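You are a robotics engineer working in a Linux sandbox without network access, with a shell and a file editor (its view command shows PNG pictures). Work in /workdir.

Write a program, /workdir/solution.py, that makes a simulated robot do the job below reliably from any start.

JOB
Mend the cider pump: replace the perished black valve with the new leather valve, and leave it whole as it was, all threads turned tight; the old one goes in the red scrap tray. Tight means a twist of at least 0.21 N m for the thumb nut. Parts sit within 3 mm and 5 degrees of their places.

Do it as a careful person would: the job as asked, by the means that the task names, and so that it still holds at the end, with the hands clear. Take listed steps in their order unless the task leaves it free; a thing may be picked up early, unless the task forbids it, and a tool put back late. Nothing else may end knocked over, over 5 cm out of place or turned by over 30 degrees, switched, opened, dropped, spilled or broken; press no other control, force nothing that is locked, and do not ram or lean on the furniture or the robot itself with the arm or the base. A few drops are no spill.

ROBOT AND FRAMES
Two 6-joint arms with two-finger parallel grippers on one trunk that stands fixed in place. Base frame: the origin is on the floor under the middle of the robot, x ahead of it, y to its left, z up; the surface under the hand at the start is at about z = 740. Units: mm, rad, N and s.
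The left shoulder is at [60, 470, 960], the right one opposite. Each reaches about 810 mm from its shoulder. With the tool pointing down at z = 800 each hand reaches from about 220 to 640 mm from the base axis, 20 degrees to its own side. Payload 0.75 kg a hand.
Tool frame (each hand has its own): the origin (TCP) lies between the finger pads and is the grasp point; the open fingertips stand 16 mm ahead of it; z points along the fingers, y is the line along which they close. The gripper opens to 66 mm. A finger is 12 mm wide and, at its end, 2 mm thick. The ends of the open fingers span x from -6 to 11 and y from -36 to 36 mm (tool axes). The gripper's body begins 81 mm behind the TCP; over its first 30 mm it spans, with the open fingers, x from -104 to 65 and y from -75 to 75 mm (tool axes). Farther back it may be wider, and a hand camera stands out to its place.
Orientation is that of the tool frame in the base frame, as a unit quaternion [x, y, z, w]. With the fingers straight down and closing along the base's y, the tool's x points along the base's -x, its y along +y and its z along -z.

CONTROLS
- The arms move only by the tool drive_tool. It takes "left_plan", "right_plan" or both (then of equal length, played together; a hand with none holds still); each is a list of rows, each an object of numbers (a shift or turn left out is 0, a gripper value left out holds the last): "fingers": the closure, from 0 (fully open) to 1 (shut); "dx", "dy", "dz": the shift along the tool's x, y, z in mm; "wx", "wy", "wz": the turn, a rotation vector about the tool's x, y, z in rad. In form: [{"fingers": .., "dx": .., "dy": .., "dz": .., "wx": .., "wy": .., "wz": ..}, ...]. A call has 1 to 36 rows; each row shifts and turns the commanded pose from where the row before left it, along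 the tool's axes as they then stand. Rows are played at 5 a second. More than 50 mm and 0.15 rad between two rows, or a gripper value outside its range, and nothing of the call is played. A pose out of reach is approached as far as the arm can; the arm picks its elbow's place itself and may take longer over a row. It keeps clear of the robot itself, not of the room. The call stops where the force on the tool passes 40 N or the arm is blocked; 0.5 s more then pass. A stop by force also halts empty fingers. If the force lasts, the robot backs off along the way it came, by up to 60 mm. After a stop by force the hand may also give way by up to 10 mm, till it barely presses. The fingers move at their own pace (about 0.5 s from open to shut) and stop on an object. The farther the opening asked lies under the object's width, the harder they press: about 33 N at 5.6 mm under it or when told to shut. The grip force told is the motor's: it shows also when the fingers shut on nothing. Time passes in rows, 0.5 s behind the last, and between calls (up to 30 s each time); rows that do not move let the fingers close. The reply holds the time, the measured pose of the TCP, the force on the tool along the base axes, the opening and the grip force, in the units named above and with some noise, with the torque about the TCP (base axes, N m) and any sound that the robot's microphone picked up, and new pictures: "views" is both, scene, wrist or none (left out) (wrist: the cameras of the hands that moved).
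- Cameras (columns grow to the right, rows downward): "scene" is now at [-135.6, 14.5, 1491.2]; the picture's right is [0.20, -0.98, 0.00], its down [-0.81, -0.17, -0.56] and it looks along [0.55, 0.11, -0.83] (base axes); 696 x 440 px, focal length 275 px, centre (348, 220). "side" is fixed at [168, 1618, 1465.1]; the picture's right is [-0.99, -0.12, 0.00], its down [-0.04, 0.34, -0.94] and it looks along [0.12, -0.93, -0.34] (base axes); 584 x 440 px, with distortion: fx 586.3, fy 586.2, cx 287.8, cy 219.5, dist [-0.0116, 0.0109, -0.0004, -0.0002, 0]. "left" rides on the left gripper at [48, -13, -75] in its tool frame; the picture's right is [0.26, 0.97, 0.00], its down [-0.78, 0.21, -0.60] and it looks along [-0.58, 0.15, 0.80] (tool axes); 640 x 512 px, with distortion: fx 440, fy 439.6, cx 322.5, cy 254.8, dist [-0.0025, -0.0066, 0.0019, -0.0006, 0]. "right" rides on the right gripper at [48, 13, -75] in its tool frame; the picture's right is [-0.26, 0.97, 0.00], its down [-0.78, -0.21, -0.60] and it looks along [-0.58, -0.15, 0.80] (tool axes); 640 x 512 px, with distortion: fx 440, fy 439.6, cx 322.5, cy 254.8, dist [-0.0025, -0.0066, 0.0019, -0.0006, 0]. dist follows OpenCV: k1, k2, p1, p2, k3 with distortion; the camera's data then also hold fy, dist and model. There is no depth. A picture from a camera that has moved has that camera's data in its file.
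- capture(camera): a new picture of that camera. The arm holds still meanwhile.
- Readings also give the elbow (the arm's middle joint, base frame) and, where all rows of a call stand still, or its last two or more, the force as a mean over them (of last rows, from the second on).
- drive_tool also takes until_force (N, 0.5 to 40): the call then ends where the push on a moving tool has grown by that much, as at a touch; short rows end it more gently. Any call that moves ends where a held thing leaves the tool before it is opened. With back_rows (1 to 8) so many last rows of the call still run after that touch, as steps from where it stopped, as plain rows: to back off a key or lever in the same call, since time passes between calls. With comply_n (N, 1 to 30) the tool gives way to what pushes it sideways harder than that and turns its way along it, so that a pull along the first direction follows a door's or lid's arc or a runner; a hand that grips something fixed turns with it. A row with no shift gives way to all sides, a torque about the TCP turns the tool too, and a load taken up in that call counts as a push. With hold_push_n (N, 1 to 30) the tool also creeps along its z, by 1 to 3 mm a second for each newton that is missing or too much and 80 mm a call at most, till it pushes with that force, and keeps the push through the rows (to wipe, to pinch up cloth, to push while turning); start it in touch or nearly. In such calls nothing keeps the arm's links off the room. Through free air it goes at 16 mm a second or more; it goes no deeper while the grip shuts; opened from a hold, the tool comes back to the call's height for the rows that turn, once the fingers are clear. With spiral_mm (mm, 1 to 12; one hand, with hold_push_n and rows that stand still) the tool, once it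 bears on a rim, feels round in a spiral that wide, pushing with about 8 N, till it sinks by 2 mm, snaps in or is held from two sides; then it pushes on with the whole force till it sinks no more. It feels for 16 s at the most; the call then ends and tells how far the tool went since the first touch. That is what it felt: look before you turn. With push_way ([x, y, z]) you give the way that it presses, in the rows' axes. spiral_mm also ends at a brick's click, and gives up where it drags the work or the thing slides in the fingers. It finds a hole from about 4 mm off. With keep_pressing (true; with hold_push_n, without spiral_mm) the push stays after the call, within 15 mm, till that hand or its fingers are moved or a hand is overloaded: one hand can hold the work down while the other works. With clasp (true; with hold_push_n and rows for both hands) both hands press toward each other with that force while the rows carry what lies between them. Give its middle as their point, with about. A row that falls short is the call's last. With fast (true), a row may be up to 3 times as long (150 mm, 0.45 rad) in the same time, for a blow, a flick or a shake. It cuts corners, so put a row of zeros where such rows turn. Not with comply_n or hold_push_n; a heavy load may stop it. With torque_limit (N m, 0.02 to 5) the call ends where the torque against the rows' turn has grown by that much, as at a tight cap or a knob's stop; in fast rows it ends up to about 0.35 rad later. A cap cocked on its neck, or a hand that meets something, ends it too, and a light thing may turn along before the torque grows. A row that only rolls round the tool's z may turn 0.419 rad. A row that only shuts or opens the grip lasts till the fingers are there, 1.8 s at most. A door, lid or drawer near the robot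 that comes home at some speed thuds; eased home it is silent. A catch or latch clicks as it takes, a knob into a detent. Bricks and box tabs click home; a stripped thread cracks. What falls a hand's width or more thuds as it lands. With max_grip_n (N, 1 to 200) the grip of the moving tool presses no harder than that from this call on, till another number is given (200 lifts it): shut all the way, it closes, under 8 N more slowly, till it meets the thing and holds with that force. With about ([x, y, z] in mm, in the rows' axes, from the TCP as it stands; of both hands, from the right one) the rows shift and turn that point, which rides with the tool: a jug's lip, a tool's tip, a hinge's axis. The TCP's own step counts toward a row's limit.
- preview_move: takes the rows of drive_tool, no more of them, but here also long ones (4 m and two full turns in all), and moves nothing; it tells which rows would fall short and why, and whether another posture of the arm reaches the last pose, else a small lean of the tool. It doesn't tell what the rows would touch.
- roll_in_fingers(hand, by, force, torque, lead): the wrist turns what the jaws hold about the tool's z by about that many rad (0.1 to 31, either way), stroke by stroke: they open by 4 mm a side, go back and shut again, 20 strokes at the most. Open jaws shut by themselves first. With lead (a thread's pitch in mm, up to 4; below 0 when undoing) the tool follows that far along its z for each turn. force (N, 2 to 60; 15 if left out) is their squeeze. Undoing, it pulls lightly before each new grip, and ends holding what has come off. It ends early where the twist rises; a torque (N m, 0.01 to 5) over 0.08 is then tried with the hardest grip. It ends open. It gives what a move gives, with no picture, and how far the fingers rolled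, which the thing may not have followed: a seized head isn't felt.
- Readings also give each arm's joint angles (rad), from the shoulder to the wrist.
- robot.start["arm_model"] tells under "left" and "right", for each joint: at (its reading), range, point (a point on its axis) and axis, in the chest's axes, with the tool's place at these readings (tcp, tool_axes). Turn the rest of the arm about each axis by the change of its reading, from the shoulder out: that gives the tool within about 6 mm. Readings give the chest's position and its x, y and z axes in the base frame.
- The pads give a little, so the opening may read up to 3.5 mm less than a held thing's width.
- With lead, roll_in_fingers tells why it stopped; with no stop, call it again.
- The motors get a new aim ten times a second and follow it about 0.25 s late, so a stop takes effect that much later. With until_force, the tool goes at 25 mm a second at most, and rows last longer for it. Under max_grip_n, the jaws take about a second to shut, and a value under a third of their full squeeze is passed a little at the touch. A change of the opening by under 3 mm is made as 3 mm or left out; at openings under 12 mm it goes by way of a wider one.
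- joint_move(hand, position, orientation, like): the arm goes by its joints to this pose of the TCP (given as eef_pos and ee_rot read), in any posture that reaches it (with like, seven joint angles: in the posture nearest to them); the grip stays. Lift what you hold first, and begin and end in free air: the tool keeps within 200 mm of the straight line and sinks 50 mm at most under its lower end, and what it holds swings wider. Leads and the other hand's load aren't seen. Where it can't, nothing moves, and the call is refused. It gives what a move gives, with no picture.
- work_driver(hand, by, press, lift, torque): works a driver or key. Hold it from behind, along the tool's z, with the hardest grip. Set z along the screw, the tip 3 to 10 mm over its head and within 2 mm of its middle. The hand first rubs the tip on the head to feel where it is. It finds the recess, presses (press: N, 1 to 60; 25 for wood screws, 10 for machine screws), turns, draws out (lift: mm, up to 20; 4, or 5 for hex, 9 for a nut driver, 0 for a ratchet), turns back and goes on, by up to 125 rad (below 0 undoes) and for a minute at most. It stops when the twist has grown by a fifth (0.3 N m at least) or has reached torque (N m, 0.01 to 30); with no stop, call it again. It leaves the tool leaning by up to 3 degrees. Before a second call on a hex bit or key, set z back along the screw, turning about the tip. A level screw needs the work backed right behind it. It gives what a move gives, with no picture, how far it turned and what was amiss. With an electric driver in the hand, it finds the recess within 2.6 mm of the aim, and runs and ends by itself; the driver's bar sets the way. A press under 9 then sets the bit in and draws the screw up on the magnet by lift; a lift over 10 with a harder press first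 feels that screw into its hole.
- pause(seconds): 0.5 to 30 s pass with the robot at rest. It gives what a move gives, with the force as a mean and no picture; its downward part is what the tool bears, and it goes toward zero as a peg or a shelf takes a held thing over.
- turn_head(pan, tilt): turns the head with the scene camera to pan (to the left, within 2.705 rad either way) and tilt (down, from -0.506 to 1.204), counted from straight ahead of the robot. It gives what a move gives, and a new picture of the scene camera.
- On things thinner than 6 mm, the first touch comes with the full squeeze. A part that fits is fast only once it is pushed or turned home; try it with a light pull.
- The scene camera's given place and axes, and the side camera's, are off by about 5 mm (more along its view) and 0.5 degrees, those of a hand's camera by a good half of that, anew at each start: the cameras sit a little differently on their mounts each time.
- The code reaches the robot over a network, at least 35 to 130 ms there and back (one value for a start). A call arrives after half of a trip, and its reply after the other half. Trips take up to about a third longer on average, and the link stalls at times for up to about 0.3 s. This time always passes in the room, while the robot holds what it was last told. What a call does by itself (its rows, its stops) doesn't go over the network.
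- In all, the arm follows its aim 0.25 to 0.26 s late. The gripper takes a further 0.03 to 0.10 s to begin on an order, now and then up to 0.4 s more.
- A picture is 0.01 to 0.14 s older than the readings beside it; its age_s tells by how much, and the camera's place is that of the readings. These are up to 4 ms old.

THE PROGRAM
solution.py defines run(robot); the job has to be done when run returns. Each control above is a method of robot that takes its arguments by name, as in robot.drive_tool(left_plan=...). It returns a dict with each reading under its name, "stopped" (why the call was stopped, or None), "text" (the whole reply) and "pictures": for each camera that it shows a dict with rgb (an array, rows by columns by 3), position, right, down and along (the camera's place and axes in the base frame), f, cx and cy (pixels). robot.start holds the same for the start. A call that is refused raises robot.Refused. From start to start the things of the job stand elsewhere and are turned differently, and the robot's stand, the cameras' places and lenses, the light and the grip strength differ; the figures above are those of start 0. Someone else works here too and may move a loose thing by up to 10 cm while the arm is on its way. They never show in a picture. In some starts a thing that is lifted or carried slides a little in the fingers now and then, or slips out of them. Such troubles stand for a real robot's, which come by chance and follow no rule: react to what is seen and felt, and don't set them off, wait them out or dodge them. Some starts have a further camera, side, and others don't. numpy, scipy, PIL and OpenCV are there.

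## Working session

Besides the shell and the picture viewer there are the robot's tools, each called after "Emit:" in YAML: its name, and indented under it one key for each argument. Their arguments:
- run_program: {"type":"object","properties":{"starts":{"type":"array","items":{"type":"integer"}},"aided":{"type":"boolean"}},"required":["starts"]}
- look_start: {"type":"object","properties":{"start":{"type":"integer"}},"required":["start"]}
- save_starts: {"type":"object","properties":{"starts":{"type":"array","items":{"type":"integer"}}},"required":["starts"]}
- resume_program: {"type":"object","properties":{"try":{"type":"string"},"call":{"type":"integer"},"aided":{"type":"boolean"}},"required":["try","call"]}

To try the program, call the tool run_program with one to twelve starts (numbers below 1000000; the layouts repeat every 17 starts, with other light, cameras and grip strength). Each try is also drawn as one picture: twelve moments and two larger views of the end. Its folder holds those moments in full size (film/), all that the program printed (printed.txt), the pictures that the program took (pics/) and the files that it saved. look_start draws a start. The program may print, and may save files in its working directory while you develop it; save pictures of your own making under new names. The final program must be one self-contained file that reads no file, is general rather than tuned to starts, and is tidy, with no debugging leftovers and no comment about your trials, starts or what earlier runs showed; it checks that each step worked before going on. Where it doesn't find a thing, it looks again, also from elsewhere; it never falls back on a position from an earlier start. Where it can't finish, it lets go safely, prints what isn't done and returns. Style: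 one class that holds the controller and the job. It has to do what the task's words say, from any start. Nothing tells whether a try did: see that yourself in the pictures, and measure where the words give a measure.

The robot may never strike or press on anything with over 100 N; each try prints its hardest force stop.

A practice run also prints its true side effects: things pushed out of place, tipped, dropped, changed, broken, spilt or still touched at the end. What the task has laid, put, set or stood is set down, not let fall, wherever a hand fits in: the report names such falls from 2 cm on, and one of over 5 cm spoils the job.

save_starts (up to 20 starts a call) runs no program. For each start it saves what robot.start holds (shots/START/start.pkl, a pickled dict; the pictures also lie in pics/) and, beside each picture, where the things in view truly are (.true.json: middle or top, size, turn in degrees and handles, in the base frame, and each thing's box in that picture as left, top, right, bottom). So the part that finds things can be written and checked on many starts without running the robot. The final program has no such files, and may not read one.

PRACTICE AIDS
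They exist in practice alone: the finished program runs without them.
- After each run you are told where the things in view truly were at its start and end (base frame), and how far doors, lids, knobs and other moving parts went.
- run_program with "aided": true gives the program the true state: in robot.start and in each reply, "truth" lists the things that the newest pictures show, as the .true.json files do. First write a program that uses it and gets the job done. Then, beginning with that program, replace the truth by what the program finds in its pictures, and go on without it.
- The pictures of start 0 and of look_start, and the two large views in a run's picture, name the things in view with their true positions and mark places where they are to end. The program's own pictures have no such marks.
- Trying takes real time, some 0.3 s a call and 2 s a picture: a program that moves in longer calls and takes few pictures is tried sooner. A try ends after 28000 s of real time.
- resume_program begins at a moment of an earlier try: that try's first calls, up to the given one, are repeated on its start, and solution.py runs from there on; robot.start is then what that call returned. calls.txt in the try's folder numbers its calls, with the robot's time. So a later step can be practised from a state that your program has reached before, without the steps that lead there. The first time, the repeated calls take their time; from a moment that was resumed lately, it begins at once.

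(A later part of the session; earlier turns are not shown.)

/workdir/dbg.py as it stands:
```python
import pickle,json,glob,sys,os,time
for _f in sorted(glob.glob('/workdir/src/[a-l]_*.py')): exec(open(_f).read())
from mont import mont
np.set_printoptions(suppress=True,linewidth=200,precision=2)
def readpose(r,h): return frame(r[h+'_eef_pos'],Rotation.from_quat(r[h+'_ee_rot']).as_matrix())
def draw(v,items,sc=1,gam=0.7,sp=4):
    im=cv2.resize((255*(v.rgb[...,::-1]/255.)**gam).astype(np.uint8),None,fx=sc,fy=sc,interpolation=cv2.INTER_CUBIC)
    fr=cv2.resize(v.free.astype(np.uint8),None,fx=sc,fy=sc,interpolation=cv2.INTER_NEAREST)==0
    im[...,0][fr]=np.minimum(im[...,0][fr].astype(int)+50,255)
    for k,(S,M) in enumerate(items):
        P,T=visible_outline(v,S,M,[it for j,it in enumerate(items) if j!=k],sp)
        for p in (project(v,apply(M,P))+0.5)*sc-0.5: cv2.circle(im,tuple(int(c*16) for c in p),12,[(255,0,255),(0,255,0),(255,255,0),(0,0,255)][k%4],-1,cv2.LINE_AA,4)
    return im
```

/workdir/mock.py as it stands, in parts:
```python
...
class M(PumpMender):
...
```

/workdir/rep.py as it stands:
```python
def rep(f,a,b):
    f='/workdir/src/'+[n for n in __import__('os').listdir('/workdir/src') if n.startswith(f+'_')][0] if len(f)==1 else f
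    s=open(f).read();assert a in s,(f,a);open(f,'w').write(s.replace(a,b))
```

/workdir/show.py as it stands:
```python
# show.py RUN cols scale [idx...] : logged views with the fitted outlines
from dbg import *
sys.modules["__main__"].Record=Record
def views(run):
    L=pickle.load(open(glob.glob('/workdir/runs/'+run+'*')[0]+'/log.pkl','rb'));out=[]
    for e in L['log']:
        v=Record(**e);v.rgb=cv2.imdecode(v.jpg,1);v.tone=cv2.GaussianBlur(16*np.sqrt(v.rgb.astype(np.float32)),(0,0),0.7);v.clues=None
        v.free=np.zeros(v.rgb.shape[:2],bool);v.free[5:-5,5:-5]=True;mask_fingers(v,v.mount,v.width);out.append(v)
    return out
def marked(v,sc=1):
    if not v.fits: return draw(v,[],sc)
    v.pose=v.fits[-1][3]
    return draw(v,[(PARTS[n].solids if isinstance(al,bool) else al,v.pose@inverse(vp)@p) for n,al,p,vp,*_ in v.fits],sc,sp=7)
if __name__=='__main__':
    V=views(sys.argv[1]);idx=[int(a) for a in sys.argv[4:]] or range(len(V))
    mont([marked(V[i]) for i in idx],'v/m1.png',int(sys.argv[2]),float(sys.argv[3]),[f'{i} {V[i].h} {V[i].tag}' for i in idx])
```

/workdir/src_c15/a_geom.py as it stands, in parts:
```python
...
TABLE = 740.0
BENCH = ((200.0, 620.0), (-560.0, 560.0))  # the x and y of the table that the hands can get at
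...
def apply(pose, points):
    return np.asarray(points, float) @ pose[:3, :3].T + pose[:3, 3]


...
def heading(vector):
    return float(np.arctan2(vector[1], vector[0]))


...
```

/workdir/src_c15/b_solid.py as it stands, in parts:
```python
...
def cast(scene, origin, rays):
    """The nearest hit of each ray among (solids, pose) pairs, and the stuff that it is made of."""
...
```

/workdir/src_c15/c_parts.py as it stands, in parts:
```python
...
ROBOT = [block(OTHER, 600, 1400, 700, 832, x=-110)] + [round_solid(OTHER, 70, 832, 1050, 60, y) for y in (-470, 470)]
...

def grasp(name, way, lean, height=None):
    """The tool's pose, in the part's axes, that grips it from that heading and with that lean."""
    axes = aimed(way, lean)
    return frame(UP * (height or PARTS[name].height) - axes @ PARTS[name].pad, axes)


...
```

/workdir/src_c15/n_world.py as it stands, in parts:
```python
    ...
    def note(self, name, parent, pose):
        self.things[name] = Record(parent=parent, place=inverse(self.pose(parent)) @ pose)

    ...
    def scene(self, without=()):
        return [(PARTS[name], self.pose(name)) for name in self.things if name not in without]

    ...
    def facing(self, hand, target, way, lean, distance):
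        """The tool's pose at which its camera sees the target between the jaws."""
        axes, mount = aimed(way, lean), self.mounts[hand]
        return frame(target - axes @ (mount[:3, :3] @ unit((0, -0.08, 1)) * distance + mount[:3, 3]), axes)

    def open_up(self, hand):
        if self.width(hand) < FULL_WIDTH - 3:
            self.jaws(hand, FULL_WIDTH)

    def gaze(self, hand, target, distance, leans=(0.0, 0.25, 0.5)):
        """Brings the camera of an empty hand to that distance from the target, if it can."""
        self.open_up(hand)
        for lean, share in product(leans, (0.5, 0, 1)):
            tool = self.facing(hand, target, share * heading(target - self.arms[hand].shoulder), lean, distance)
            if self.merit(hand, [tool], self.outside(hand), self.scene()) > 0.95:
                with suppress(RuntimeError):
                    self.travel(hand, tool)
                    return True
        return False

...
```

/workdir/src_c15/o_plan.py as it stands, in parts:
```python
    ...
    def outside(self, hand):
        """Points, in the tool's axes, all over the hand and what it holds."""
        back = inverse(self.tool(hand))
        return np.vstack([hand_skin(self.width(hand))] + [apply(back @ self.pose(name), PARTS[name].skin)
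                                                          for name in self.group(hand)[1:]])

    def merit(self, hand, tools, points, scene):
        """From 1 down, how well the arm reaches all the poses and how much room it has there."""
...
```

```bash
cd /workdir && cat src/d_view.py; grep -n "BENCH\|TABLE *[,=]" src/*.py | head
```

```text
# ---------------------------------------------------------------- pictures

def make_view(picture, pose):
    """An undistorted picture whose camera stands at the pose (axes: right, down, along)."""
    focal = np.array([picture['f'], picture.get('fy', picture['f'])], float)
    centre = np.array([picture['cx'], picture['cy']], float)
    rgb = np.ascontiguousarray(picture['rgb'][..., :3])
    if picture.get('dist') is not None:
        lens = np.array([[focal[0], 0, centre[0]], [0, focal[1], centre[1]], [0, 0, 1]])
        rgb = cv2.undistort(rgb, lens, np.array(picture['dist'], float))
    tone = cv2.GaussianBlur(16 * np.sqrt(rgb.astype(np.float32)), (0, 0), 0.7)
    free = np.zeros(rgb.shape[:2], bool)
    free[5:-5, 5:-5] = True
    return Record(rgb=rgb, tone=tone, focal=focal, centre=centre, pose=pose, free=free, clues=None)


def camera_pose(picture):
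    axes = np.column_stack([picture['right'], picture['down'], picture['along']])
    return frame(picture['position'], Rotation.from_matrix(axes).as_matrix())


def project(view, points):
    seen = apply(inverse(view.pose), points)
    return seen[..., :2] / np.maximum(seen[..., 2:], 1.0) * view.focal + view.centre


def rays_of(view, pixels):
    flat = (np.asarray(pixels, float) - view.centre) / view.focal
    return np.concatenate([flat, np.ones(flat.shape[:-1] + (1,))], -1) @ view.pose[:3, :3].T


def on_level(view, pixels, z):
    rays, eye = rays_of(view, pixels), view.pose[:3, 3]
    return eye + rays * (z - eye[2]) / np.minimum(rays[..., 2:], -1e-3)


def pick(image, pixels):
    column = np.clip(np.rint(pixels[..., 0]).astype(int), 0, image.shape[1] - 1)
    row = np.clip(np.rint(pixels[..., 1]).astype(int), 0, image.shape[0] - 1)
    return image[row, column]


def image_normals(view, points, tangents):
    pixels = project(view, points)
    along = unit(project(view, points + 0.1 * tangents) - pixels)
    return pixels, np.column_stack([along[:, 1], -along[:, 0]])


def profiles(image, pixels, normals, offsets):
    """The picture's values along each normal, averaged a little across it."""
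    total = 0
    for side in (-1.5, 0.0, 1.5):
        at = (pixels + side * normals[:, ::-1] * (1, -1))[:, None] + offsets[None, :, None] * normals[:, None]
        at = at.astype(np.float32)
        total = total + cv2.remap(image, at[..., 0], at[..., 1], cv2.INTER_LINEAR,
                                  borderMode=cv2.BORDER_REPLICATE)
    return total / 3


def best_peak(strength, score, offsets):
    """For each row the offset, between samples, of the peak of strength with the best score."""
    peak = (strength[:, 1:-1] >= strength[:, 2:]) & (strength[:, 1:-1] > strength[:, :-2])
    score = score[:, 1:-1] * peak
    rows, at = np.arange(len(score)), score.argmax(1) + 1
    a, b, c = strength[rows, at - 1], strength[rows, at], strength[rows, at + 1]
    shift = np.clip(0.5 * (a - c) / (a - 2 * b + c - 1e-6), -1, 1) * (offsets[1] - offsets[0])
    return offsets[at] + shift, b * (score.max(1) > 0)


# ---------------------------------------------------------------- the fingers, as the hand camera sees them

FINGER_BACK, FINGER_TIP_BACK = (-26.15, 6.65, -50.0), (-2.07, -0.07, 16.34)
FINGER_TIP_FRONT, FINGER_FRONT = (8.14, 0.02, 16.52), (17.05, 22.3, -30.0)
FINGER_TIP_OUTER = (8.14, 1.38, 16.06)
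FINGER_ROOT = [(22, 7, -42), (22, 60, -42), (-26, 7, -50), (-26, 60, -50), (20, 7, -64), (20, 60, -64)]


def finger_points(points, width, side):
    return (np.array(points, float) + (0, width / 2, 0)) * (1, side, 1)


def calibrate(picture, mount, width):
    """The hand camera's pose in the tool frame, from the straight edges of the open fingers."""
    points, tangents = [], []
    for side in (-1, 1):
        corner = FINGER_TIP_OUTER if side * mount[1, 3] > 0 else FINGER_TIP_FRONT
        for ends, span in (((FINGER_BACK, FINGER_TIP_BACK), (0.1, 0.95, 30)),
                           ((FINGER_TIP_BACK, FINGER_TIP_FRONT), (0.2, 0.8, 12)),
                           ((corner, FINGER_FRONT), (0.06, 0.7, 25))):
            a, b = finger_points(ends, width, side)
            points.append(a + np.linspace(*span)[:, None] * (b - a))
            tangents.append(np.tile(unit(b - a) * side, (span[2], 1)))
    points, tangents = np.vstack(points), np.vstack(tangents)
    view = make_view(picture, mount)
    bright = cv2.GaussianBlur(view.rgb.astype(np.float32), (0, 0), 0.8).max(2)
    spread = np.array([3, 3, 3, 0.004, 0.004, 0.004])
    step = np.zeros(6)
    for reach in (45, 30, 20, 12, 6, 3):
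        view.pose = nudged(mount, step, mount[:3, 3])
        pixels, normals = image_normals(view, points, tangents)
        offsets = np.arange(-reach - 4, reach + 4.1, 0.5)
        values = profiles(bright, pixels, normals, offsets)
        rise = values[:, 8:-4] - values[:, 4:-8]
        shift, strength = best_peak(rise, rise * (values[:, :-12] < 70), offsets[6:-6])
        good = (strength > 15) & pick(view.free, pixels)
        found = pixels + shift[:, None] * normals

        def misfit(trial):
            view.pose = nudged(mount, trial, mount[:3, 3])
            return np.r_[((project(view, points) - found) * normals).sum(1)[good], trial / spread]

        step = least_squares(misfit, step, loss='cauchy', f_scale=max(1, reach / 5), x_scale=spread).x
    return nudged(mount, step, mount[:3, 3])


def mask_fingers(view, mount, width):
    """Marks the fingers' share of a hand camera's picture as not free."""
    tool_view = Record(pose=mount, focal=view.focal, centre=view.centre)
    mask = np.zeros(view.free.shape, np.uint8)
    blade = [FINGER_BACK, FINGER_TIP_BACK, FINGER_TIP_FRONT, FINGER_TIP_OUTER, FINGER_FRONT, (-29, 7.4, -58),
             (20, 29, -45), (18, 7, -58)]
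    for side in (-1, 1):
        for piece in (blade, FINGER_ROOT):
            corners = project(tool_view, finger_points(piece, width, side))
            cv2.fillConvexPoly(mask, cv2.convexHull(np.rint(corners).astype(np.int32)), 1)
    view.free &= cv2.dilate(mask, np.ones((9, 9), np.uint8)) == 0


# ---------------------------------------------------------------- fitting a part's outline to a picture

def visible_outline(view, solids, pose, others, pixel_spacing):
    eye = view.pose[:3, 3]
    middle = apply(pose, middle_of(solids))
    spacing = pixel_spacing * np.linalg.norm(middle - eye) / view.focal[0]
    points, tangents = outline(solids, apply(inverse(pose), eye), spacing)
    keep = pick(view.free, project(view, apply(pose, points)))
    points, tangents = points[keep], tangents[keep]
    rays = apply(pose, points) - eye
    depth, _ = cast([(solids, pose)] + list(others), eye, rays)
    keep = (1 - depth) * np.linalg.norm(rays, axis=1) < 0.8
    return points[keep], tangents[keep]


def firmness(aside, up, tilt, yaw):
    """The weight of a guess from which a pose may stray by so much."""
    return np.diag(np.array([aside, aside, up, tilt, tilt, yaw]) ** -2.0)


def spin_lock(pose):
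    """The weight that keeps a round part from turning about its own axis."""
    axis = np.r_[0, 0, 0, pose[:3, 2]]
    return 1e6 * np.outer(axis, axis)


def refine(view, solids, pose, guess, prior, others, reaches):
    """Draws the outline onto the picture's edges; prior is the weight of the guess."""
    middle = middle_of(solids)
    result = Record(pose=pose, quality=0.0, count=0, weight=prior)
    for reach in reaches:
        points, tangents = visible_outline(view, solids, pose, others, 5.0)
        if len(points) < 15:
            return Record(pose=pose, quality=0.0, count=0, weight=result.weight)
        pixels, normals = image_normals(view, apply(pose, points), tangents @ pose[:3, :3].T)
        offsets = np.arange(-reach - 1.5, reach + 1.6, 0.5)
        values = profiles(view.tone, pixels, normals, offsets)
        rise = np.linalg.norm(values[:, 2:] - values[:, :-2], axis=2)
        offsets = offsets[1:-1]
        shift, strength = best_peak(rise, np.minimum(rise, 25) * np.exp(-(offsets / reach) ** 2), offsets)
        found, trust = pixels + shift[:, None] * normals, np.clip((strength - 3) / 9, 0, 1)
        for _ in range(3):
            spots, pivot = apply(pose, points), apply(pose, middle)
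            here = project(view, spots)
            error = ((found - here) * normals).sum(1)
            slope = np.column_stack([((project(view, spots + 0.01 * axis) - here) * normals).sum(1) / 0.01
                                     for axis in np.eye(3)])
            slope = np.hstack([slope, np.cross(spots - pivot, slope)])
            share = 0.25 * trust / (1 + (error / max(0.8, reach / 3)) ** 2)
            weight = slope.T @ (slope * share[:, None]) + prior
            pull = slope.T @ (share * error) - prior @ gap(guess, pose, middle)
            pose = nudged(pose, np.linalg.solve(weight, pull), pivot)
        near = np.abs(error) < np.maximum(1.5, 0.55 * view.focal[0] / apply(inverse(view.pose), spots)[:, 2])
        result = Record(pose=pose, quality=float(np.mean(trust * near)), count=len(points), weight=weight)
    return result


# For each stuff that has a colour of its own: log(green / red), log(blue / green), and how far each may stray.
HUES = {GREEN: (0.25, -0.18, 0.22, 0.2), COPPER: (-0.65, -0.42, 0.25, 0.2), BRASS: (-0.34, -0.66, 0.25, 0.22),
        LEATHER: (-0.3, -0.45, 0.14, 0.1), RED: (-0.9, -0.11, 0.4, 0.2)}
EDGE_WAYS = 8


def clues(view):
    """Maps from 0 to 1 of the edges in each of their ways, followed by one for the colour of each stuff."""
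    if view.clues is None:
        soft = cv2.GaussianBlur(view.tone, (0, 0), 1.8)
        across, down = cv2.Sobel(soft, -1, 1, 0) / 40, cv2.Sobel(soft, -1, 0, 1) / 40
        edges = np.stack([np.minimum(np.linalg.norm(across * np.cos(way) + down * np.sin(way), axis=2), 1)
                          for way in np.arange(EDGE_WAYS) * np.pi / EDGE_WAYS], -1)
        edges = np.maximum(edges - 0.6 * np.roll(edges, EDGE_WAYS // 2, -1), 0)
        rgb = (soft / 16) ** 2 + 6
        u, v = np.log(rgb[..., 1] / rgb[..., 0]), np.log(rgb[..., 2] / rgb[..., 1])
        colours = np.zeros(u.shape + (RUBBER + 1,), np.float32)
        for stuff, (u0, v0, du, dv) in HUES.items():
            colours[..., stuff] = np.clip(2 - 2 * np.hypot((u - u0) / du, (v - v0) / dv), 0, 1)
        colours[..., RUBBER] = np.clip((110 - rgb.max(2)) / 40, 0, 1)
        view.clues = np.where(view.free[..., None], np.dstack([edges, colours]), 0.1).astype(np.float32)
    return view.clues


def probes(view, solids, pose, others):
    """The points at which a part should show edges and colours, with the clue and the share of each."""
    eye = view.pose[:3, 3]
    points, tangents = visible_outline(view, solids, pose, others, 7.0)
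    _, normals = image_normals(view, apply(pose, points), tangents @ pose[:3, :3].T)
    ways = np.rint(np.arctan2(normals[:, 1], normals[:, 0]) * EDGE_WAYS / np.pi).astype(int) % EDGE_WAYS
    corners = project(view, apply(pose, skin(solids, 40)))
    low, high = np.maximum(corners.min(0), 0), np.minimum(corners.max(0), view.rgb.shape[1::-1])
    pixels = np.stack(np.meshgrid(*np.linspace(low, high, 24).T), -1).reshape(-1, 2)
    rays = rays_of(view, pixels[pick(view.free, pixels)])
    depth, stuff = cast([(solids, pose)], eye, rays)
    keep = (depth < cast(others, eye, rays)[0]) & np.isin(stuff, [*HUES, RUBBER])
    shares = np.r_[np.full(len(ways), 1 / max(len(ways), 1)), np.full(keep.sum(), 0.6 / max(keep.sum(), 1))]
    return (np.vstack([apply(pose, points), eye + rays[keep] * depth[keep, None]]),
            np.r_[ways, EDGE_WAYS + stuff[keep]], shares)


def agreement(view, pixels, layers, shares):
    maps = clues(view)
    columns = np.clip(np.rint(pixels[..., 0]).astype(int), 0, maps.shape[1] - 1)
    rows = np.clip(np.rint(pixels[..., 1]).astype(int), 0, maps.shape[0] - 1)
    return maps[rows, columns, layers] @ shares


def scan(view, solids, poses, area, floor):
    """The places in an area at which a part in one of the poses best explains the picture, best first.

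    floor gives the height on which the part would rest at each of some points."""
    clues(view)
    whole = Record(**{**vars(view), 'free': np.ones((1, 1), bool)})
    size = np.ptp(skin(solids, 40)[:, 0])
    pitch, found = 50 + size / 2, []
    for x, y in product(*[np.arange(low, high, pitch) + min(pitch, high - low) / 2 for low, high in area]):
        depth = apply(inverse(view.pose), (x, y, TABLE))[2]
        beside = np.abs(project(view, (x, y, TABLE)) - view.centre) - view.centre
        if not 60 < depth < 750 or beside.max() * depth / view.focal[0] > pitch / 2:
            continue
        steps = np.linspace(-pitch / 2, pitch / 2, min(41, int(pitch / max(size / 30, depth / 180)) + 2))
        shifts = np.stack(np.meshgrid(steps, steps, [0.0]), -1).reshape(-1, 1, 3)
        heights = floor(shifts[:, 0] + (x, y, 0))
        for z, pose in product(set(heights), poses):
            pose, level_shifts = standing(x, y, z) @ pose, shifts[heights == z]
            points, layers, shares = probes(whole, solids, pose, ())
            score = agreement(view, project(view, points + level_shifts), layers, shares)
            found.append((score.max(), frame(level_shifts[score.argmax(), 0]) @ pose))
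    return [pose for _, pose in sorted(found, key=lambda item: -item[0])]


def likely_shifts(view, solids, pose, others, reach, count):
    """The shifts in the picture, up to reach pixels, at which the part meets most clues."""
    points, layers, shares = probes(view, solids, pose, others)
    if len(points) < 10:
        return []
    pixels, steps = project(view, points), np.arange(-(reach // 3), reach // 3 + 1) * 3.0
    shifts = np.stack(np.meshgrid(steps, steps), -1)
    score = agreement(view, pixels + shifts[:, :, None], layers, shares)
    peaks = np.argwhere(score >= cv2.dilate(score, np.ones((5, 5), np.uint8)))
    return [shifts[row, column] for row, column in peaks[np.argsort(-score[tuple(peaks.T)])[:count]]]


def fit(view, solids, guess, prior, others=(), reach=0, tries=3):
    """The pose of a part near the guess, searched up to reach pixels away, and how well it fits."""
    starts = [guess]
    middle = apply(guess, middle_of(solids))
    depth = apply(inverse(view.pose), middle)[2]
    for shift in likely_shifts(view, solids, guess, others, reach, tries) if reach else []:
        starts.append(frame(view.pose[:3, :2] @ (shift * depth / view.focal)) @ guess)
    rough = [refine(view, solids, start, guess, prior, others, (10, 8, 6, 4)) for start in starts]
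    most = max(1, max(result.count for result in rough))
    strays = [gap(guess, result.pose, middle_of(solids)) for result in rough]
    best = rough[np.argmax([result.quality * np.sqrt(result.count / most) * np.exp(-stray @ prior @ stray / 50)
                            for result, stray in zip(rough, strays)])]
    best = refine(view, solids, best.pose, guess, prior, others, (5, 4, 3, 2.5))
    while best.count > 400 and best.quality < 0.75:  # a large outline may have stuck with only a part of it in place
        again = refine(view, solids, best.pose, guess, prior, others, (20, 14, 10, 8, 6, 4, 3, 2.5))
        if again.quality < best.quality + 0.02:
            break
        best = again
    best.rise = gap(guess, best.pose, middle_of(solids))[2]
    points, layers, _ = probes(view, solids, best.pose, others)
    coloured = layers >= EDGE_WAYS
    best.colour = agreement(view, project(view, points), layers, coloured / coloured.sum()) if coloured.any() else 1.0
    return best

src/a_geom.py:13:TABLE = 740.0
src/a_geom.py:14:BENCH = ((200.0, 620.0), (-560.0, 560.0))  # the x and y of the table that the hands can get at
src/m_core.py:41:            self.note(name, 'table', standing(np.mean(BENCH[0]), y, 0))
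src/m_core.py:95:        self.note('foot', 'table', standing(x, y, TABLE, yaw))
src/n_world.py:112:    def discover(self, view, name, area=BENCH):
```

```bash
cd /workdir && OMP_NUM_THREADS=1 python3 show.py 046_start10 3 0.7 53 55 57 && cp v/m1.png v/a.png && OMP_NUM_THREADS=1 python3 show.py 046_start8 3 0.7 75 77 78 && cp v/m1.png v/b.png && OMP_NUM_THREADS=1 python3 - <<'EOF'
import cv2,numpy as np
a,b=cv2.imread('/workdir/v/a.png'),cv2.imread('/workdir/v/b.png')
cv2.imwrite('/workdir/v/c.png',np.vstack([a,b]))
EOF
sed -n '/#289 t492 DROP/,/#312/p' runs/046_start13/dev.txt | cut -c1-200 | head -24
```

```text
  #289 t492 DROP plunger [ 257.2 -236.3  877.2] tilt 0.45
  #292 t496 RECOVER plunger ['lution.py", line 985, in drive', 'y", line 1157, in notice_slips']
  #295 t502 went right [ 108.1 -247.1 1025.3] off [ 0.  -0.3 -0.9] 3s
  #296 t502 v35 plunger ok q0.62 c0.73 n134 d [ 251.1 -255.2  745.9] tilt 38.1 err [ 4.3  4.5 -3.9] true [214.0, -275.0, 799.0] yaw -35 tilt 42
  #296 t502 discover plunger 180 True tilt 0.72
  #297 t511 went right [  34.5 -240.5  952.5] off [ 1.   0.  -0.9] 9s
  #298 t511 v36 plunger BAD q0.38 c0.99 n85 d [ 240.8 -256.   744.6] tilt 40.2 err [ 41.5 -21.9  -6.7] true [214.0, -275.0, 799.0] yaw -35 tilt 42
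  #298 t511 discover plunger 40 False tilt 0.72
  #299 t517 went right [  69.3 -283.8 1099. ] off [-0.7  1.1  0.1] 6s
  #300 t517 v37 plunger ok q0.52 c0.46 n137 d [403.1 -35.1 776.7] tilt 40.8 err [161.7 211.1  25. ] true [214.0, -275.0, 799.0] yaw -35 tilt 42
  #300 t517 discover plunger 420 True tilt 0.72
  #301 t550 went right [ 242.8  -93.  1041.9] off [-0.9 -1.   0.2] 32s
  #302 t550 v38 plunger BAD q0.48 c0.43 n122 d [447.9 -60.5 752.8] tilt 0.3 err [237.1 212.5  16.3] true [214.0, -275.0, 799.0] yaw -35 tilt 42
  #302 t550 discover plunger 180 False tilt 0.72
  #303 t561 went right [ 110.4 -352.3 1099. ] off [0.5 0.1 0.2] 12s
  #304 t561 v39 plunger ok q0.68 c0.62 n133 d [ 248.6 -257.1  750.3] tilt 39.1 err [ 0.4  4.2 -0.2] true [214.0, -275.0, 799.0] yaw -35 tilt 42
  #304 t561 discover plunger 420 True tilt 0.72
  #305 t588 went right [  81.8 -297.7 1018.1] off [-0.5  0.2 -0.9] 27s
  #306 t588 v40 plunger BAD q0.25 c0.65 n202 d [ 230.3 -277.6  750.1] tilt 41.4 err [41.  30.6 -1.9] true [214.0, -275.0, 799.0] yaw -35 tilt 42
  #306 t588 discover plunger 180 False tilt 0.72
  #307 t597 went right [ 116.9 -109.8 1099. ] off [ 1.2 -1.4  0.6] 9s
  #308 t597 v41 plunger ok q0.61 c0.65 n155 d [ 243.5 -250.8  754.9] tilt 41.2 err [-0.9 -1.3  3. ] true [214.0, -275.0, 799.0] yaw -35 tilt 42
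  #308 t597 discover plunger 420 True tilt 0.72
  #309 t629 went right [  79.5 -305.3 1019.5] off [ 0.2  0.5 -0.8] 32s
```

View /workdir/v/c.png

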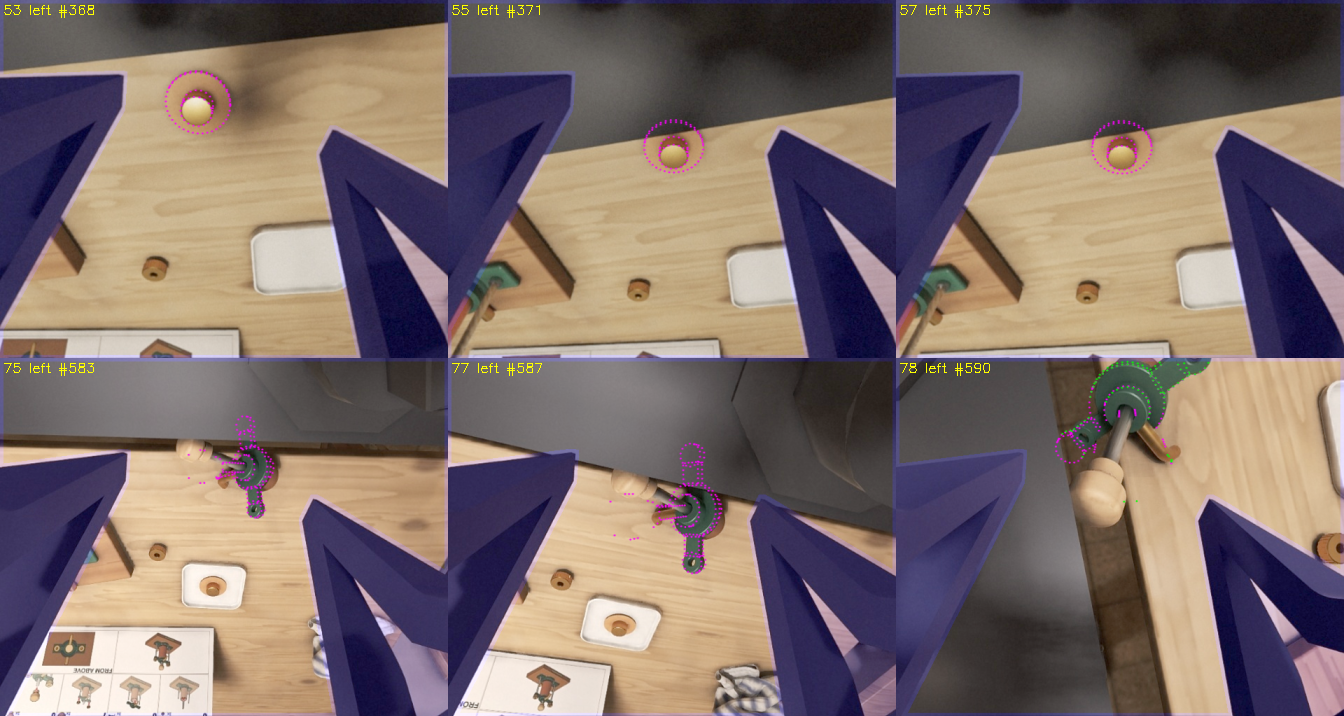

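```bash
cd /workdir && python3 - <<'EOF'
import re,glob,numpy as np
for name in ('new valve',):
    good=[];bad=[]
    for f in glob.glob('runs/04[0-36]*/dev.txt'):
        for l in open(f):
            m=re.search(r'v\d+ %s (ok|BAD) q([\d.]+) c([\d.]+) n(\d+) d \[.*?\] tilt ([\d.]+) err \[(.*?)\] true \[(.*?)\]'%name,l)
            if m:
                e=np.array(m[6].split(),float);t=np.array(m[7].split(','),float)
                row=(float(m[2]),float(m[3]),int(m[4]),float(m[5]),t[2],f[5:17])
                (good if np.hypot(*e[:2])<14 else bad).append(row)
    G=[g for g in good if g[4]<750]
    print(name,len(good),len(G),len(bad))
    print('on table q',np.percentile([g[0] for g in G],[0,5,10,25,50,75]),'c',np.percentile([g[1] for g in G],[0,5,25,50]))
    print(sorted([g[:4] for g in G])[:25])
    print('bad',sorted([b[:4]+b[5:] for b in bad],reverse=True)[:20])
EOF
sed -n 1,141p src/b_solid.py | grep -n "def cast" -A32
```

```text
new valve 534 145 128
on table q [0.19 0.51 0.54 0.65 0.77 0.83] c [0.02  0.032 0.34  0.48 ]
[(0.19, 0.72, 95, 136.0), (0.19, 0.84, 76, 135.9), (0.25, 0.43, 120, 0.2), (0.39, 0.66, 93, 137.5), (0.45, 0.45, 88, 137.4), (0.48, 0.94, 48, 0.2), (0.51, 0.4, 122, 1.0), (0.51, 0.42, 122, 1.7), (0.51, 0.48, 123, 1.2), (0.51, 0.48, 124, 0.5), (0.51, 0.94, 49, 0.2), (0.52, 0.42, 124, 0.5), (0.53, 0.5, 19, 135.9), (0.54, 0.36, 62, 0.9), (0.54, 0.56, 74, 0.8), (0.54, 0.93, 50, 0.4), (0.55, 0.41, 75, 1.4), (0.55, 0.91, 54, 0.3), (0.56, 0.25, 67, 1.6), (0.56, 0.46, 120, 1.5), (0.56, 0.9, 54, 0.5), (0.57, 0.24, 67, 1.7), (0.58, 0.15, 76, 2.0), (0.58, 0.41, 123, 0.3), (0.58, 0.9, 55, 0.4)]
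bad [(1.0, 0.37, 67, 1.5, '043_start105'), (0.99, 0.56, 67, 1.1, '043_start115'), (0.98, 0.66, 68, 0.4, '042_start10/'), (0.98, 0.46, 67, 1.1, '042_start20/'), (0.97, 0.66, 67, 0.7, '046_start10/'), (0.97, 0.36, 67, 1.5, '042_start30/'), (0.96, 0.54, 67, 0.8, '043_start112'), (0.95, 0.54, 67, 1.0, '046_start13/'), (0.95, 0.0, 33, 139.0, '043_start118'), (0.94, 0.48, 121, 0.1, '042_start20/'), (0.93, 0.52, 119, 0.2, '043_start105'), (0.91, 0.35, 67, 1.3, '041_start30/'), (0.85, 0.0, 33, 139.8, '043_start118'), (0.81, 0.01, 44, 178.3, '043_start118'), (0.8, 0.0, 54, 136.5, '043_start109'), (0.8, 0.0, 28, 1.5, '043_start109'), (0.79, 0.46, 25, 1.0, '043_start118'), (0.79, 0.0, 78, 1.5, '043_start109'), (0.79, 0.0, 58, 135.0, '043_start118'), (0.79, 0.0, 31, 0.6, '043_start118')]
59:def cast(scene, origin, rays):
60-    """The nearest hit of each ray among (solids, pose) pairs, and the stuff that it is made of."""
61-    depth, stuff = np.full(len(rays), np.inf), np.zeros(len(rays), int)
62-    for solids, pose in scene:
63-        back = inverse(pose)
64-        o, d = apply(back, origin), rays @ back[:3, :3].T
65-        for solid in solids:
66-            t = entry(solid, o, d)
67-            stuff = np.where(t < depth, solid.stuff, stuff)
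68-            depth = np.minimum(t, depth)
69-    return depth, stuff
70-
71-
72-def outline(solids, eye, spacing):
73-    """Points and tangents along the rims, edges and silhouettes of solids as seen from the eye."""
74-    points, tangents = [], []
75-    for solid in solids:
76-        lines, rings = [], []
77-        if solid.half is not None:
78-            for axis in range(3):
79-                for signs in ((1, 1), (1, -1), (-1, 1), (-1, -1)):
80-                    corner = np.roll((1,) + signs, axis) * solid.half
81-                    if ('s' if axis == 2 else 'h' if corner[2] > 0 else 'l') in solid.rims:
82-                        lines.append((corner, corner * np.roll((-1, 1, 1), axis)))
83-        else:
84-            o = apply(inverse(solid.place), eye)
85-            slope = (solid.top - solid.radius) / solid.length
86-            cosine = (solid.radius + slope * o[2]) / (np.hypot(o[0], o[1]) + 1e-9)
87-            if abs(cosine) < 1:
88-                for side in (-1, 1):
89-                    out = level(heading(o) + side * np.arccos(cosine))
90-                    lines.append((out * solid.radius, out * solid.top + UP * solid.length))
91-            every = dict(l=(solid.radius, 0), h=(solid.top, solid.length), L=(solid.bore, 0),
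```

```bash
cd /workdir && python3 - <<'EOF'
import re,glob,numpy as np
name='new valve';bad=[];low=[]
for f in glob.glob('runs/04[0-36]*/dev.txt'):
    for l in open(f):
        m=re.search(r'v(\d+) %s (ok|BAD) q([\d.]+) c([\d.]+) n(\d+) d \[(.*?)\] tilt ([\d.]+) err \[(.*?)\] true \[(.*?)\]'%name,l)
        if m:
            e=np.array(m[8].split(),float);q,c,n=float(m[3]),float(m[4]),int(m[5])
            if .42<q<.6 and c>=.1 and n>=18: print(f[5:18],m[1],q,c,n,m[7],e,m[9])
EOF
grep -h "new valve BAD" runs/04[45]*/dev.txt | cut -c1-110 | awk '$6>="q0.45"' | head -30
```

```text
043_start115/ 100 0.59 0.7 69 0.7 [9.7 3.1 1.3] 364.0, 397.0, 749.0
043_start115/ 112 0.45 0.45 88 137.4 [-8.8 -6.4  0.7] 312.0, 310.0, 749.0
043_start115/ 113 0.55 0.41 75 1.4 [7.1 0.3 3.8] 312.0, 310.0, 749.0
043_start115/ 125 0.54 0.56 74 0.8 [6.8 1.2 2.1] 314.0, 332.0, 749.0
043_start109/ 125 0.54 0.27 208 0.5 [ 5.2 -0.9  0. ] 476.0, 403.0, 758.0
043_start109/ 126 0.59 0.21 237 3.8 [ 5.3 -0.4  0.2] 476.0, 403.0, 758.0
043_start109/ 127 0.55 0.26 220 2.2 [4.4 0.3 1.8] 475.0, 402.0, 780.0
043_start109/ 128 0.56 0.46 120 1.5 [ 7.4 -0.5  9.9] 481.0, 352.0, 749.0
043_start109/ 131 0.54 0.38 57 1.0 [17.  -0.   0.7] 481.0, 352.0, 749.0
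043_start109/ 134 0.54 0.36 62 0.9 [11.4  4.2  1.7] 481.0, 352.0, 749.0
043_start109/ 139 0.53 0.5 19 135.9 [-6.1 -6.9  9. ] 481.0, 352.0, 749.0
043_start109/ 143 0.52 0.42 124 0.5 [ 6.8 -0.2 10.9] 481.0, 352.0, 749.0
043_start109/ 143 0.51 0.42 122 1.7 [ 7.   0.  10.5] 481.0, 352.0, 749.0
043_start109/ 147 0.58 0.41 123 0.3 [ 6.6  0.1 11.5] 481.0, 352.0, 749.0
043_start109/ 147 0.51 0.4 122 1.0 [ 6.2  0.1 11.6] 481.0, 352.0, 749.0
043_start109/ 154 0.51 0.48 124 0.5 [ 5.9 -0.4 12.6] 481.0, 352.0, 749.0
043_start109/ 154 0.51 0.48 123 1.2 [ 5.9 -0.4 12.5] 481.0, 352.0, 749.0
043_start109/ 156 0.44 0.51 50 136.2 [-119.4 -392.2   -3.5] 481.0, 352.0, 749.0
043_start109/ 159 0.46 0.39 55 135.8 [ -90.4 -173.3    4.1] 481.0, 352.0, 749.0
043_start102/ 110 0.45 0.47 27 1.6 [  19.3 -748.8   -2.8] 439.0, 395.0, 753.0
043_start102/ 111 0.46 0.46 56 135.8 [ -63.2 -234.4   -0.3] 439.0, 395.0, 753.0
043_start102/ 111 0.43 0.39 61 135.8 [ -65.2 -234.8    3.8] 439.0, 395.0, 753.0
043_start102/ 126 0.5 0.98 19 135.3 [  24.4 -266.4   -4.7] 439.0, 395.0, 753.0
043_start102/ 130 0.44 0.44 49 3.9 [  32.8 -750.4  -19.2] 439.0, 395.0, 753.0
043_start118/ 114 0.43 0.16 77 1.4 [  -9.7 -178.7    4.4] 411.0, 356.0, 753.0
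043_start118/ 118 0.56 0.49 32 136.6 [ -42.5 -836.8   -2.8] 411.0, 356.0, 753.0
043_start118/ 120 0.59 0.48 40 0.1 [-141.3 -762.     7.7] 411.0, 356.0, 753.0
043_start118/ 121 0.52 0.61 48 2.5 [-137.  -764.5    3.8] 411.0, 356.0, 753.0
043_start118/ 119 0.49 0.44 40 138.2 [ -53.4 -831.5    3.6] 411.0, 356.0, 753.0
043_start118/ 128 0.45 0.34 19 0.1 [ -16.4 -189.7   -3.5] 411.0, 356.0, 753.0
043_start118/ 132 0.54 0.55 48 131.5 [-138.3 -764.6    6.1] 411.0, 356.0, 753.0
046_start10/d 55 0.59 0.91 54 0.3 [-0.2  0.1  0.6] 241.0, 246.0, 749.0
046_start10/d 57 0.58 0.9 55 0.4 [ 0.9  0.1 -0.8] 241.0, 246.0, 749.0
046_start10/d 59 0.51 0.94 49 0.2 [-1.3  0.1  2.6] 241.0, 246.0, 749.0
046_start10/d 61 0.54 0.93 50 0.4 [-2.9  0.5  4.3] 241.0, 246.0, 749.0
046_start10/d 64 0.43 0.85 33 179.8 [ 157.1 -361.    21.3] 241.0, 246.0, 749.0
046_start10/d 65 0.43 0.38 42 179.9 [ 163.1 -360.2   21.1] 241.0, 246.0, 749.0
046_start10/d 69 0.56 0.9 54 0.5 [-0.4  0.1  1.4] 241.0, 246.0, 749.0
046_start10/d 71 0.48 0.94 48 0.2 [-2.7  0.5  3.7] 241.0, 246.0, 749.0
046_start10/d 73 0.55 0.91 54 0.3 [ 3.3 -0.2 -3.5] 241.0, 246.0, 749.0
043_start104/ 110 0.45 0.13 87 2.1 [  4.3   3.2 -12.4] 391.0, 30.0, 814.0
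043_start104/ 111 0.47 0.25 203 2.2 [ 1.7  3.3 -3.9] 281.0, 132.0, 775.0
043_start112/ 108 0.58 0.15 76 2.0 [ 4.4 -0.3  1.9] 359.0, 323.0, 749.0
043_start112/ 110 0.56 0.25 67 1.6 [ 6.8 -2.4  4.1] 359.0, 323.0, 749.0
043_start112/ 120 0.57 0.24 67 1.7 [ 6.4 -2.2  4.1] 359.0, 323.0, 749.0
043_start116/ 113 0.51 0.19 172 1.3 [-2.5 -0.4  0.3] 500.0, 340.0, 753.0
```

```bash
cd /workdir && python3 - <<'EOF'
from rep import rep
rep('n','''        """Brings the camera of an empty hand to that distance from the target, if it can."""
        self.open_up(hand)
        for lean, share in product(leans, (0.5, 0, 1)):
            tool = self.facing(hand, target, share * heading(target - self.arms[hand].shoulder), lean, distance)
            if self.merit(hand, [tool], self.outside(hand), self.scene()) > 0.95:
''','''        """Brings the camera of an empty hand to that distance from the target, if it can; best, past the trunk."""
        self.open_up(hand)
        radial, rim = heading(target - self.arms[hand].shoulder), (max(target[0] - 30, BENCH[0][0]), target[1], TABLE)
        tools = [self.facing(hand, target, share * radial, lean, distance)
                 for lean, share in product(leans + (-0.3, -0.55) * (int(target[0]) < 320), (0.5, 0, 1))]
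        for tool in sorted(tools, key=lambda tool: behind_trunk(apply(tool, self.mounts[hand][:3, 3]), rim)):
            if self.merit(hand, [tool], self.outside(hand), self.scene()) > 0.95:
''')
rep('c','''def grasp(name, way, lean, height=None):''','''def behind_trunk(eye, point):
    return cast([(ROBOT, np.eye(4))], eye, np.array([point]) - eye)[0][0] < 1


def grasp(name, way, lean, height=None):''')
EOF
cat > t81.py <<'EOF'
from mock import *
m=M(10)
for n in ('foot','tray','new valve'): m.note(n,'table',m.W[n])
for tg,d,l in (((243,244,749),280,None),((243,244,749),183,(0.35,0.15,0)),((215,-275,799),330,None),((215,-275,799),316,(0.35,0.15,0)),((229,366,783),330,None),((230,-440,768),330,None),((230,-440,768),265,(0.35,0.15,0)),((235,100,749),280,None),((235,-150,749),183,(0.35,0.15,0)),((285,280,790),330,None),((285,440,815),330,None),((285,280,753),280,None),((285,280,753),192,(0.35,0.15,0)),((300,360,790),450,None),((243,244,790),450,None),((310,0,830),300,None)):
    tg=np.array(tg,float);h='left' if tg[1]>=0 else 'right'
    r=m.gaze(h,tg,d,*([l] if l else []));T=m.tool(h);eye=apply(T,m.mounts[h][:3,3])
    print(tg,d,r,'tcp',T[:3,3],'z',T[:3,2],'eye',eye,behind_trunk(eye,(max(tg[0]-30,200),tg[1],740)))
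EOF
OMP_NUM_THREADS=1 python3 t81.py; cat src/f_body.py
```

```text
[243. 244. 749.] 280 True tcp [192.55 239.67 932.67] z [-0.27  0.13 -0.96] eye [ 165.82  238.57 1017.98] False
[243. 244. 749.] 183 True tcp [222.74 231.78 839.73] z [-0.29  0.   -0.96] eye [199.02 219.22 925.01] False
[ 215. -275.  799.] 330 True tcp [ 204.29 -243.79 1037.26] z [-0.47 -0.23 -0.85] eye [ 197.07 -234.07 1126.16] False
[ 215. -275.  799.] 316 True tcp [ 205.2  -245.54 1023.18] z [-0.47 -0.23 -0.85] eye [ 198.01 -235.78 1112.07] False
[229. 366. 783.] 330 True tcp [ 223.43  333.92 1021.47] z [-0.5   0.14 -0.85] eye [ 218.25  322.36 1109.98] False
[ 230. -440.  768.] 330 True tcp [ 231.19 -407.01 1006.12] z [-0.52 -0.04 -0.85] eye [ 227.92 -395.39 1095.02] False
[ 230. -440.  768.] 265 True tcp [ 231.61 -415.83  941.7 ] z [-0.52 -0.05 -0.85] eye [ 228.34 -404.2  1030.6 ] False
[235. 100. 749.] 280 True tcp [191.33  74.49 932.63] z [-0.29 -0.   -0.96] eye [ 167.61   61.97 1017.92] False
[ 235. -150.  749.] 183 False tcp [ 300.05 -379.99 1060.15] z [ 0.  0. -1.] eye [ 251.62 -368.11 1134.74] False
[285. 280. 790.] 330 True tcp [159.63 291.46 994.84] z [-0.  0. -1.] eye [ 110.46  296.03 1069.38] False
[285. 440. 815.] 330 True tcp [ 161.44  415.83 1020.15] z [ 0. -0. -1.] eye [ 112.86  406.52 1094.64] False
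[285. 280. 753.] 280 True tcp [185.99 289.11 915.74] z [ 0. -0. -1.] eye [136.76 293.77 990.23] False
[285. 280. 753.] 192 True tcp [221.68 266.69 832.57] z [ 0.15  0.   -0.99] eye [163.23 254.08 899.04] False
[300. 360. 790.] 450 True tcp [ 110.37  351.58 1096.7 ] z [-0.  0. -1.] eye [  61.03  349.54 1171.24] False
[243. 244. 790.] 450 True tcp [  56.43  279.15 1096.73] z [-0.  0. -1.] eye [   7.91  288.4  1171.26] True
[310.   0. 830.] 300 True tcp [ 204.11   30.49 1009.59] z [-0. -0. -1.] eye [ 156.7    44.4  1084.11] False

# ---------------------------------------------------------------- the room that a hand takes up

# Cross sections of a finger along the tool's z: z, least and most x, least and most y beyond the half opening.
FINGER_SECTIONS = np.array([(-76, -21, 21, 0, 24), (-62, -27, 28, 4, 24), (-46, -27, 28, 5, 23),
                            (-20, -15, 19, 3, 14), (0, -8, 13, 1, 6.5), (16.4, -2, 8, 0, 1.5)], float)
HAND_BOXES = [((-21, -75, -104), (21, 75, -74)), ((-104, -27, -142), (-50, 27, -88)),
              ((-50, -20, -136), (-21, 20, -96)), ((21, -28, -95), (62, 28, -66)),
              ((-32, -32, -160), (45, 32, -104)), ((-32, -32, -222), (32, 32, -160))]


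def box(low, high, girth=0.0):
    return Record(stuff=OTHER, place=frame(np.add(low, high) / 2), half=np.abs(np.subtract(high, low)) / 2 + girth)


def finger_section(z):
    return [np.interp(z, FINGER_SECTIONS[:, 0], column) for column in FINGER_SECTIONS.T[1:]]


def finger_skin():
    points = []
    for z in np.linspace(FINGER_SECTIONS[0, 0], FINGER_SECTIONS[-1, 0], 19):
        x0, x1, y0, y1 = finger_section(z)
        points += [(x, y, z) for x in np.linspace(x0, x1, int((x1 - x0) / 6) + 2) for y in (y0, y1)]
        points += [(x, (y0 + y1) / 2, z) for x in (x0, x1)]
    return np.array(points)


HAND_SKIN, FINGER_SKIN = skin([box(low, high) for low, high in HAND_BOXES], 9.0), finger_skin()


def hand_skin(width, tips=True):
    fingers = FINGER_SKIN if tips else FINGER_SKIN[FINGER_SKIN[:, 2] < 3]
    return np.vstack([HAND_SKIN] + [finger_points(fingers, width, side) for side in (-1, 1)])


def limb(arm, joints, width, girth):
    """The hand and forearm as a thing in the tool's axes, grown by the girth."""
    tool, points, _ = forward(arm, joints)
    solids = [box(low, high, girth) for low, high in HAND_BOXES]
    solids.append(pipe(OTHER, 36 + girth, *apply(inverse(tool), points[[4, 2]])))
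    for side, (low, high) in product((-1, 1), ((-76, -40), (-40, -20), (-20, -7), (-7, 5), (5, 16))):
        x0, x1, y0, y1 = finger_section(0.7 * low + 0.3 * high)
        solids.append(box(*finger_points([(x0, y0, low), (x1, y1, high)], width, side), girth))
    return Record(solids=solids, radius=np.inf, top=np.inf)


def room(arm, joints, tool, points, scene):
    """How much room the forearm and the points (tool axes) have, in margins, which grow away from the TCP."""
    elbow, wrist = forward(arm, joints)[1][[2, 4]]
    margins = np.r_[2 + 0.05 * np.linalg.norm(points, axis=1), [12] * 6]
    girths = np.r_[np.zeros(len(points)), [36] * 6]
    points = np.vstack([apply(tool, points), np.linspace(wrist, elbow, 6)])
    least = min(3.0, np.min((points[:, 2] - TABLE - girths) / margins))
    behind = points[:, 0] < 280
    if behind.any():
        least = min(least, np.min((distance(ROBOT, np.eye(4), points[behind]) - girths[behind]) / margins[behind]))
    for thing, pose in scene:
        away, reach = (points - pose[:3, 3]) @ pose[:3, :3], girths + 3 * margins
        near = (np.hypot(away[:, 0], away[:, 1]) < thing.radius + reach) & (away[:, 2] < thing.top + reach)
        if near.any():
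            least = min(least, np.min((distance(thing.solids, pose, points[near]) - girths[near]) / margins[near]))
    return least


def turned(hold, angle, upright):
    """The hold turned anticlockwise about the part's axis, or else about the tool's own."""
    return standing(0, 0, 0, angle) @ hold if upright else hold @ standing(0, 0, 0, -angle)


def longest_run(flags):
    """Where the longest run of true flags begins, and how long it is."""
    changes = np.flatnonzero(np.diff(np.r_[0, flags, 0]))
    return max(zip(changes[::2], changes[1::2] - changes[::2]), key=lambda run: run[1], default=(0, 0))


def safest(merits):
    """Of merits all round a circle, the best one among good neighbours."""
    near = sum(np.roll(np.maximum(merits, 0), shift) * (9 - abs(shift)) for shift in range(-8, 9))
    return int(np.argmax(merits + near / 400))
```

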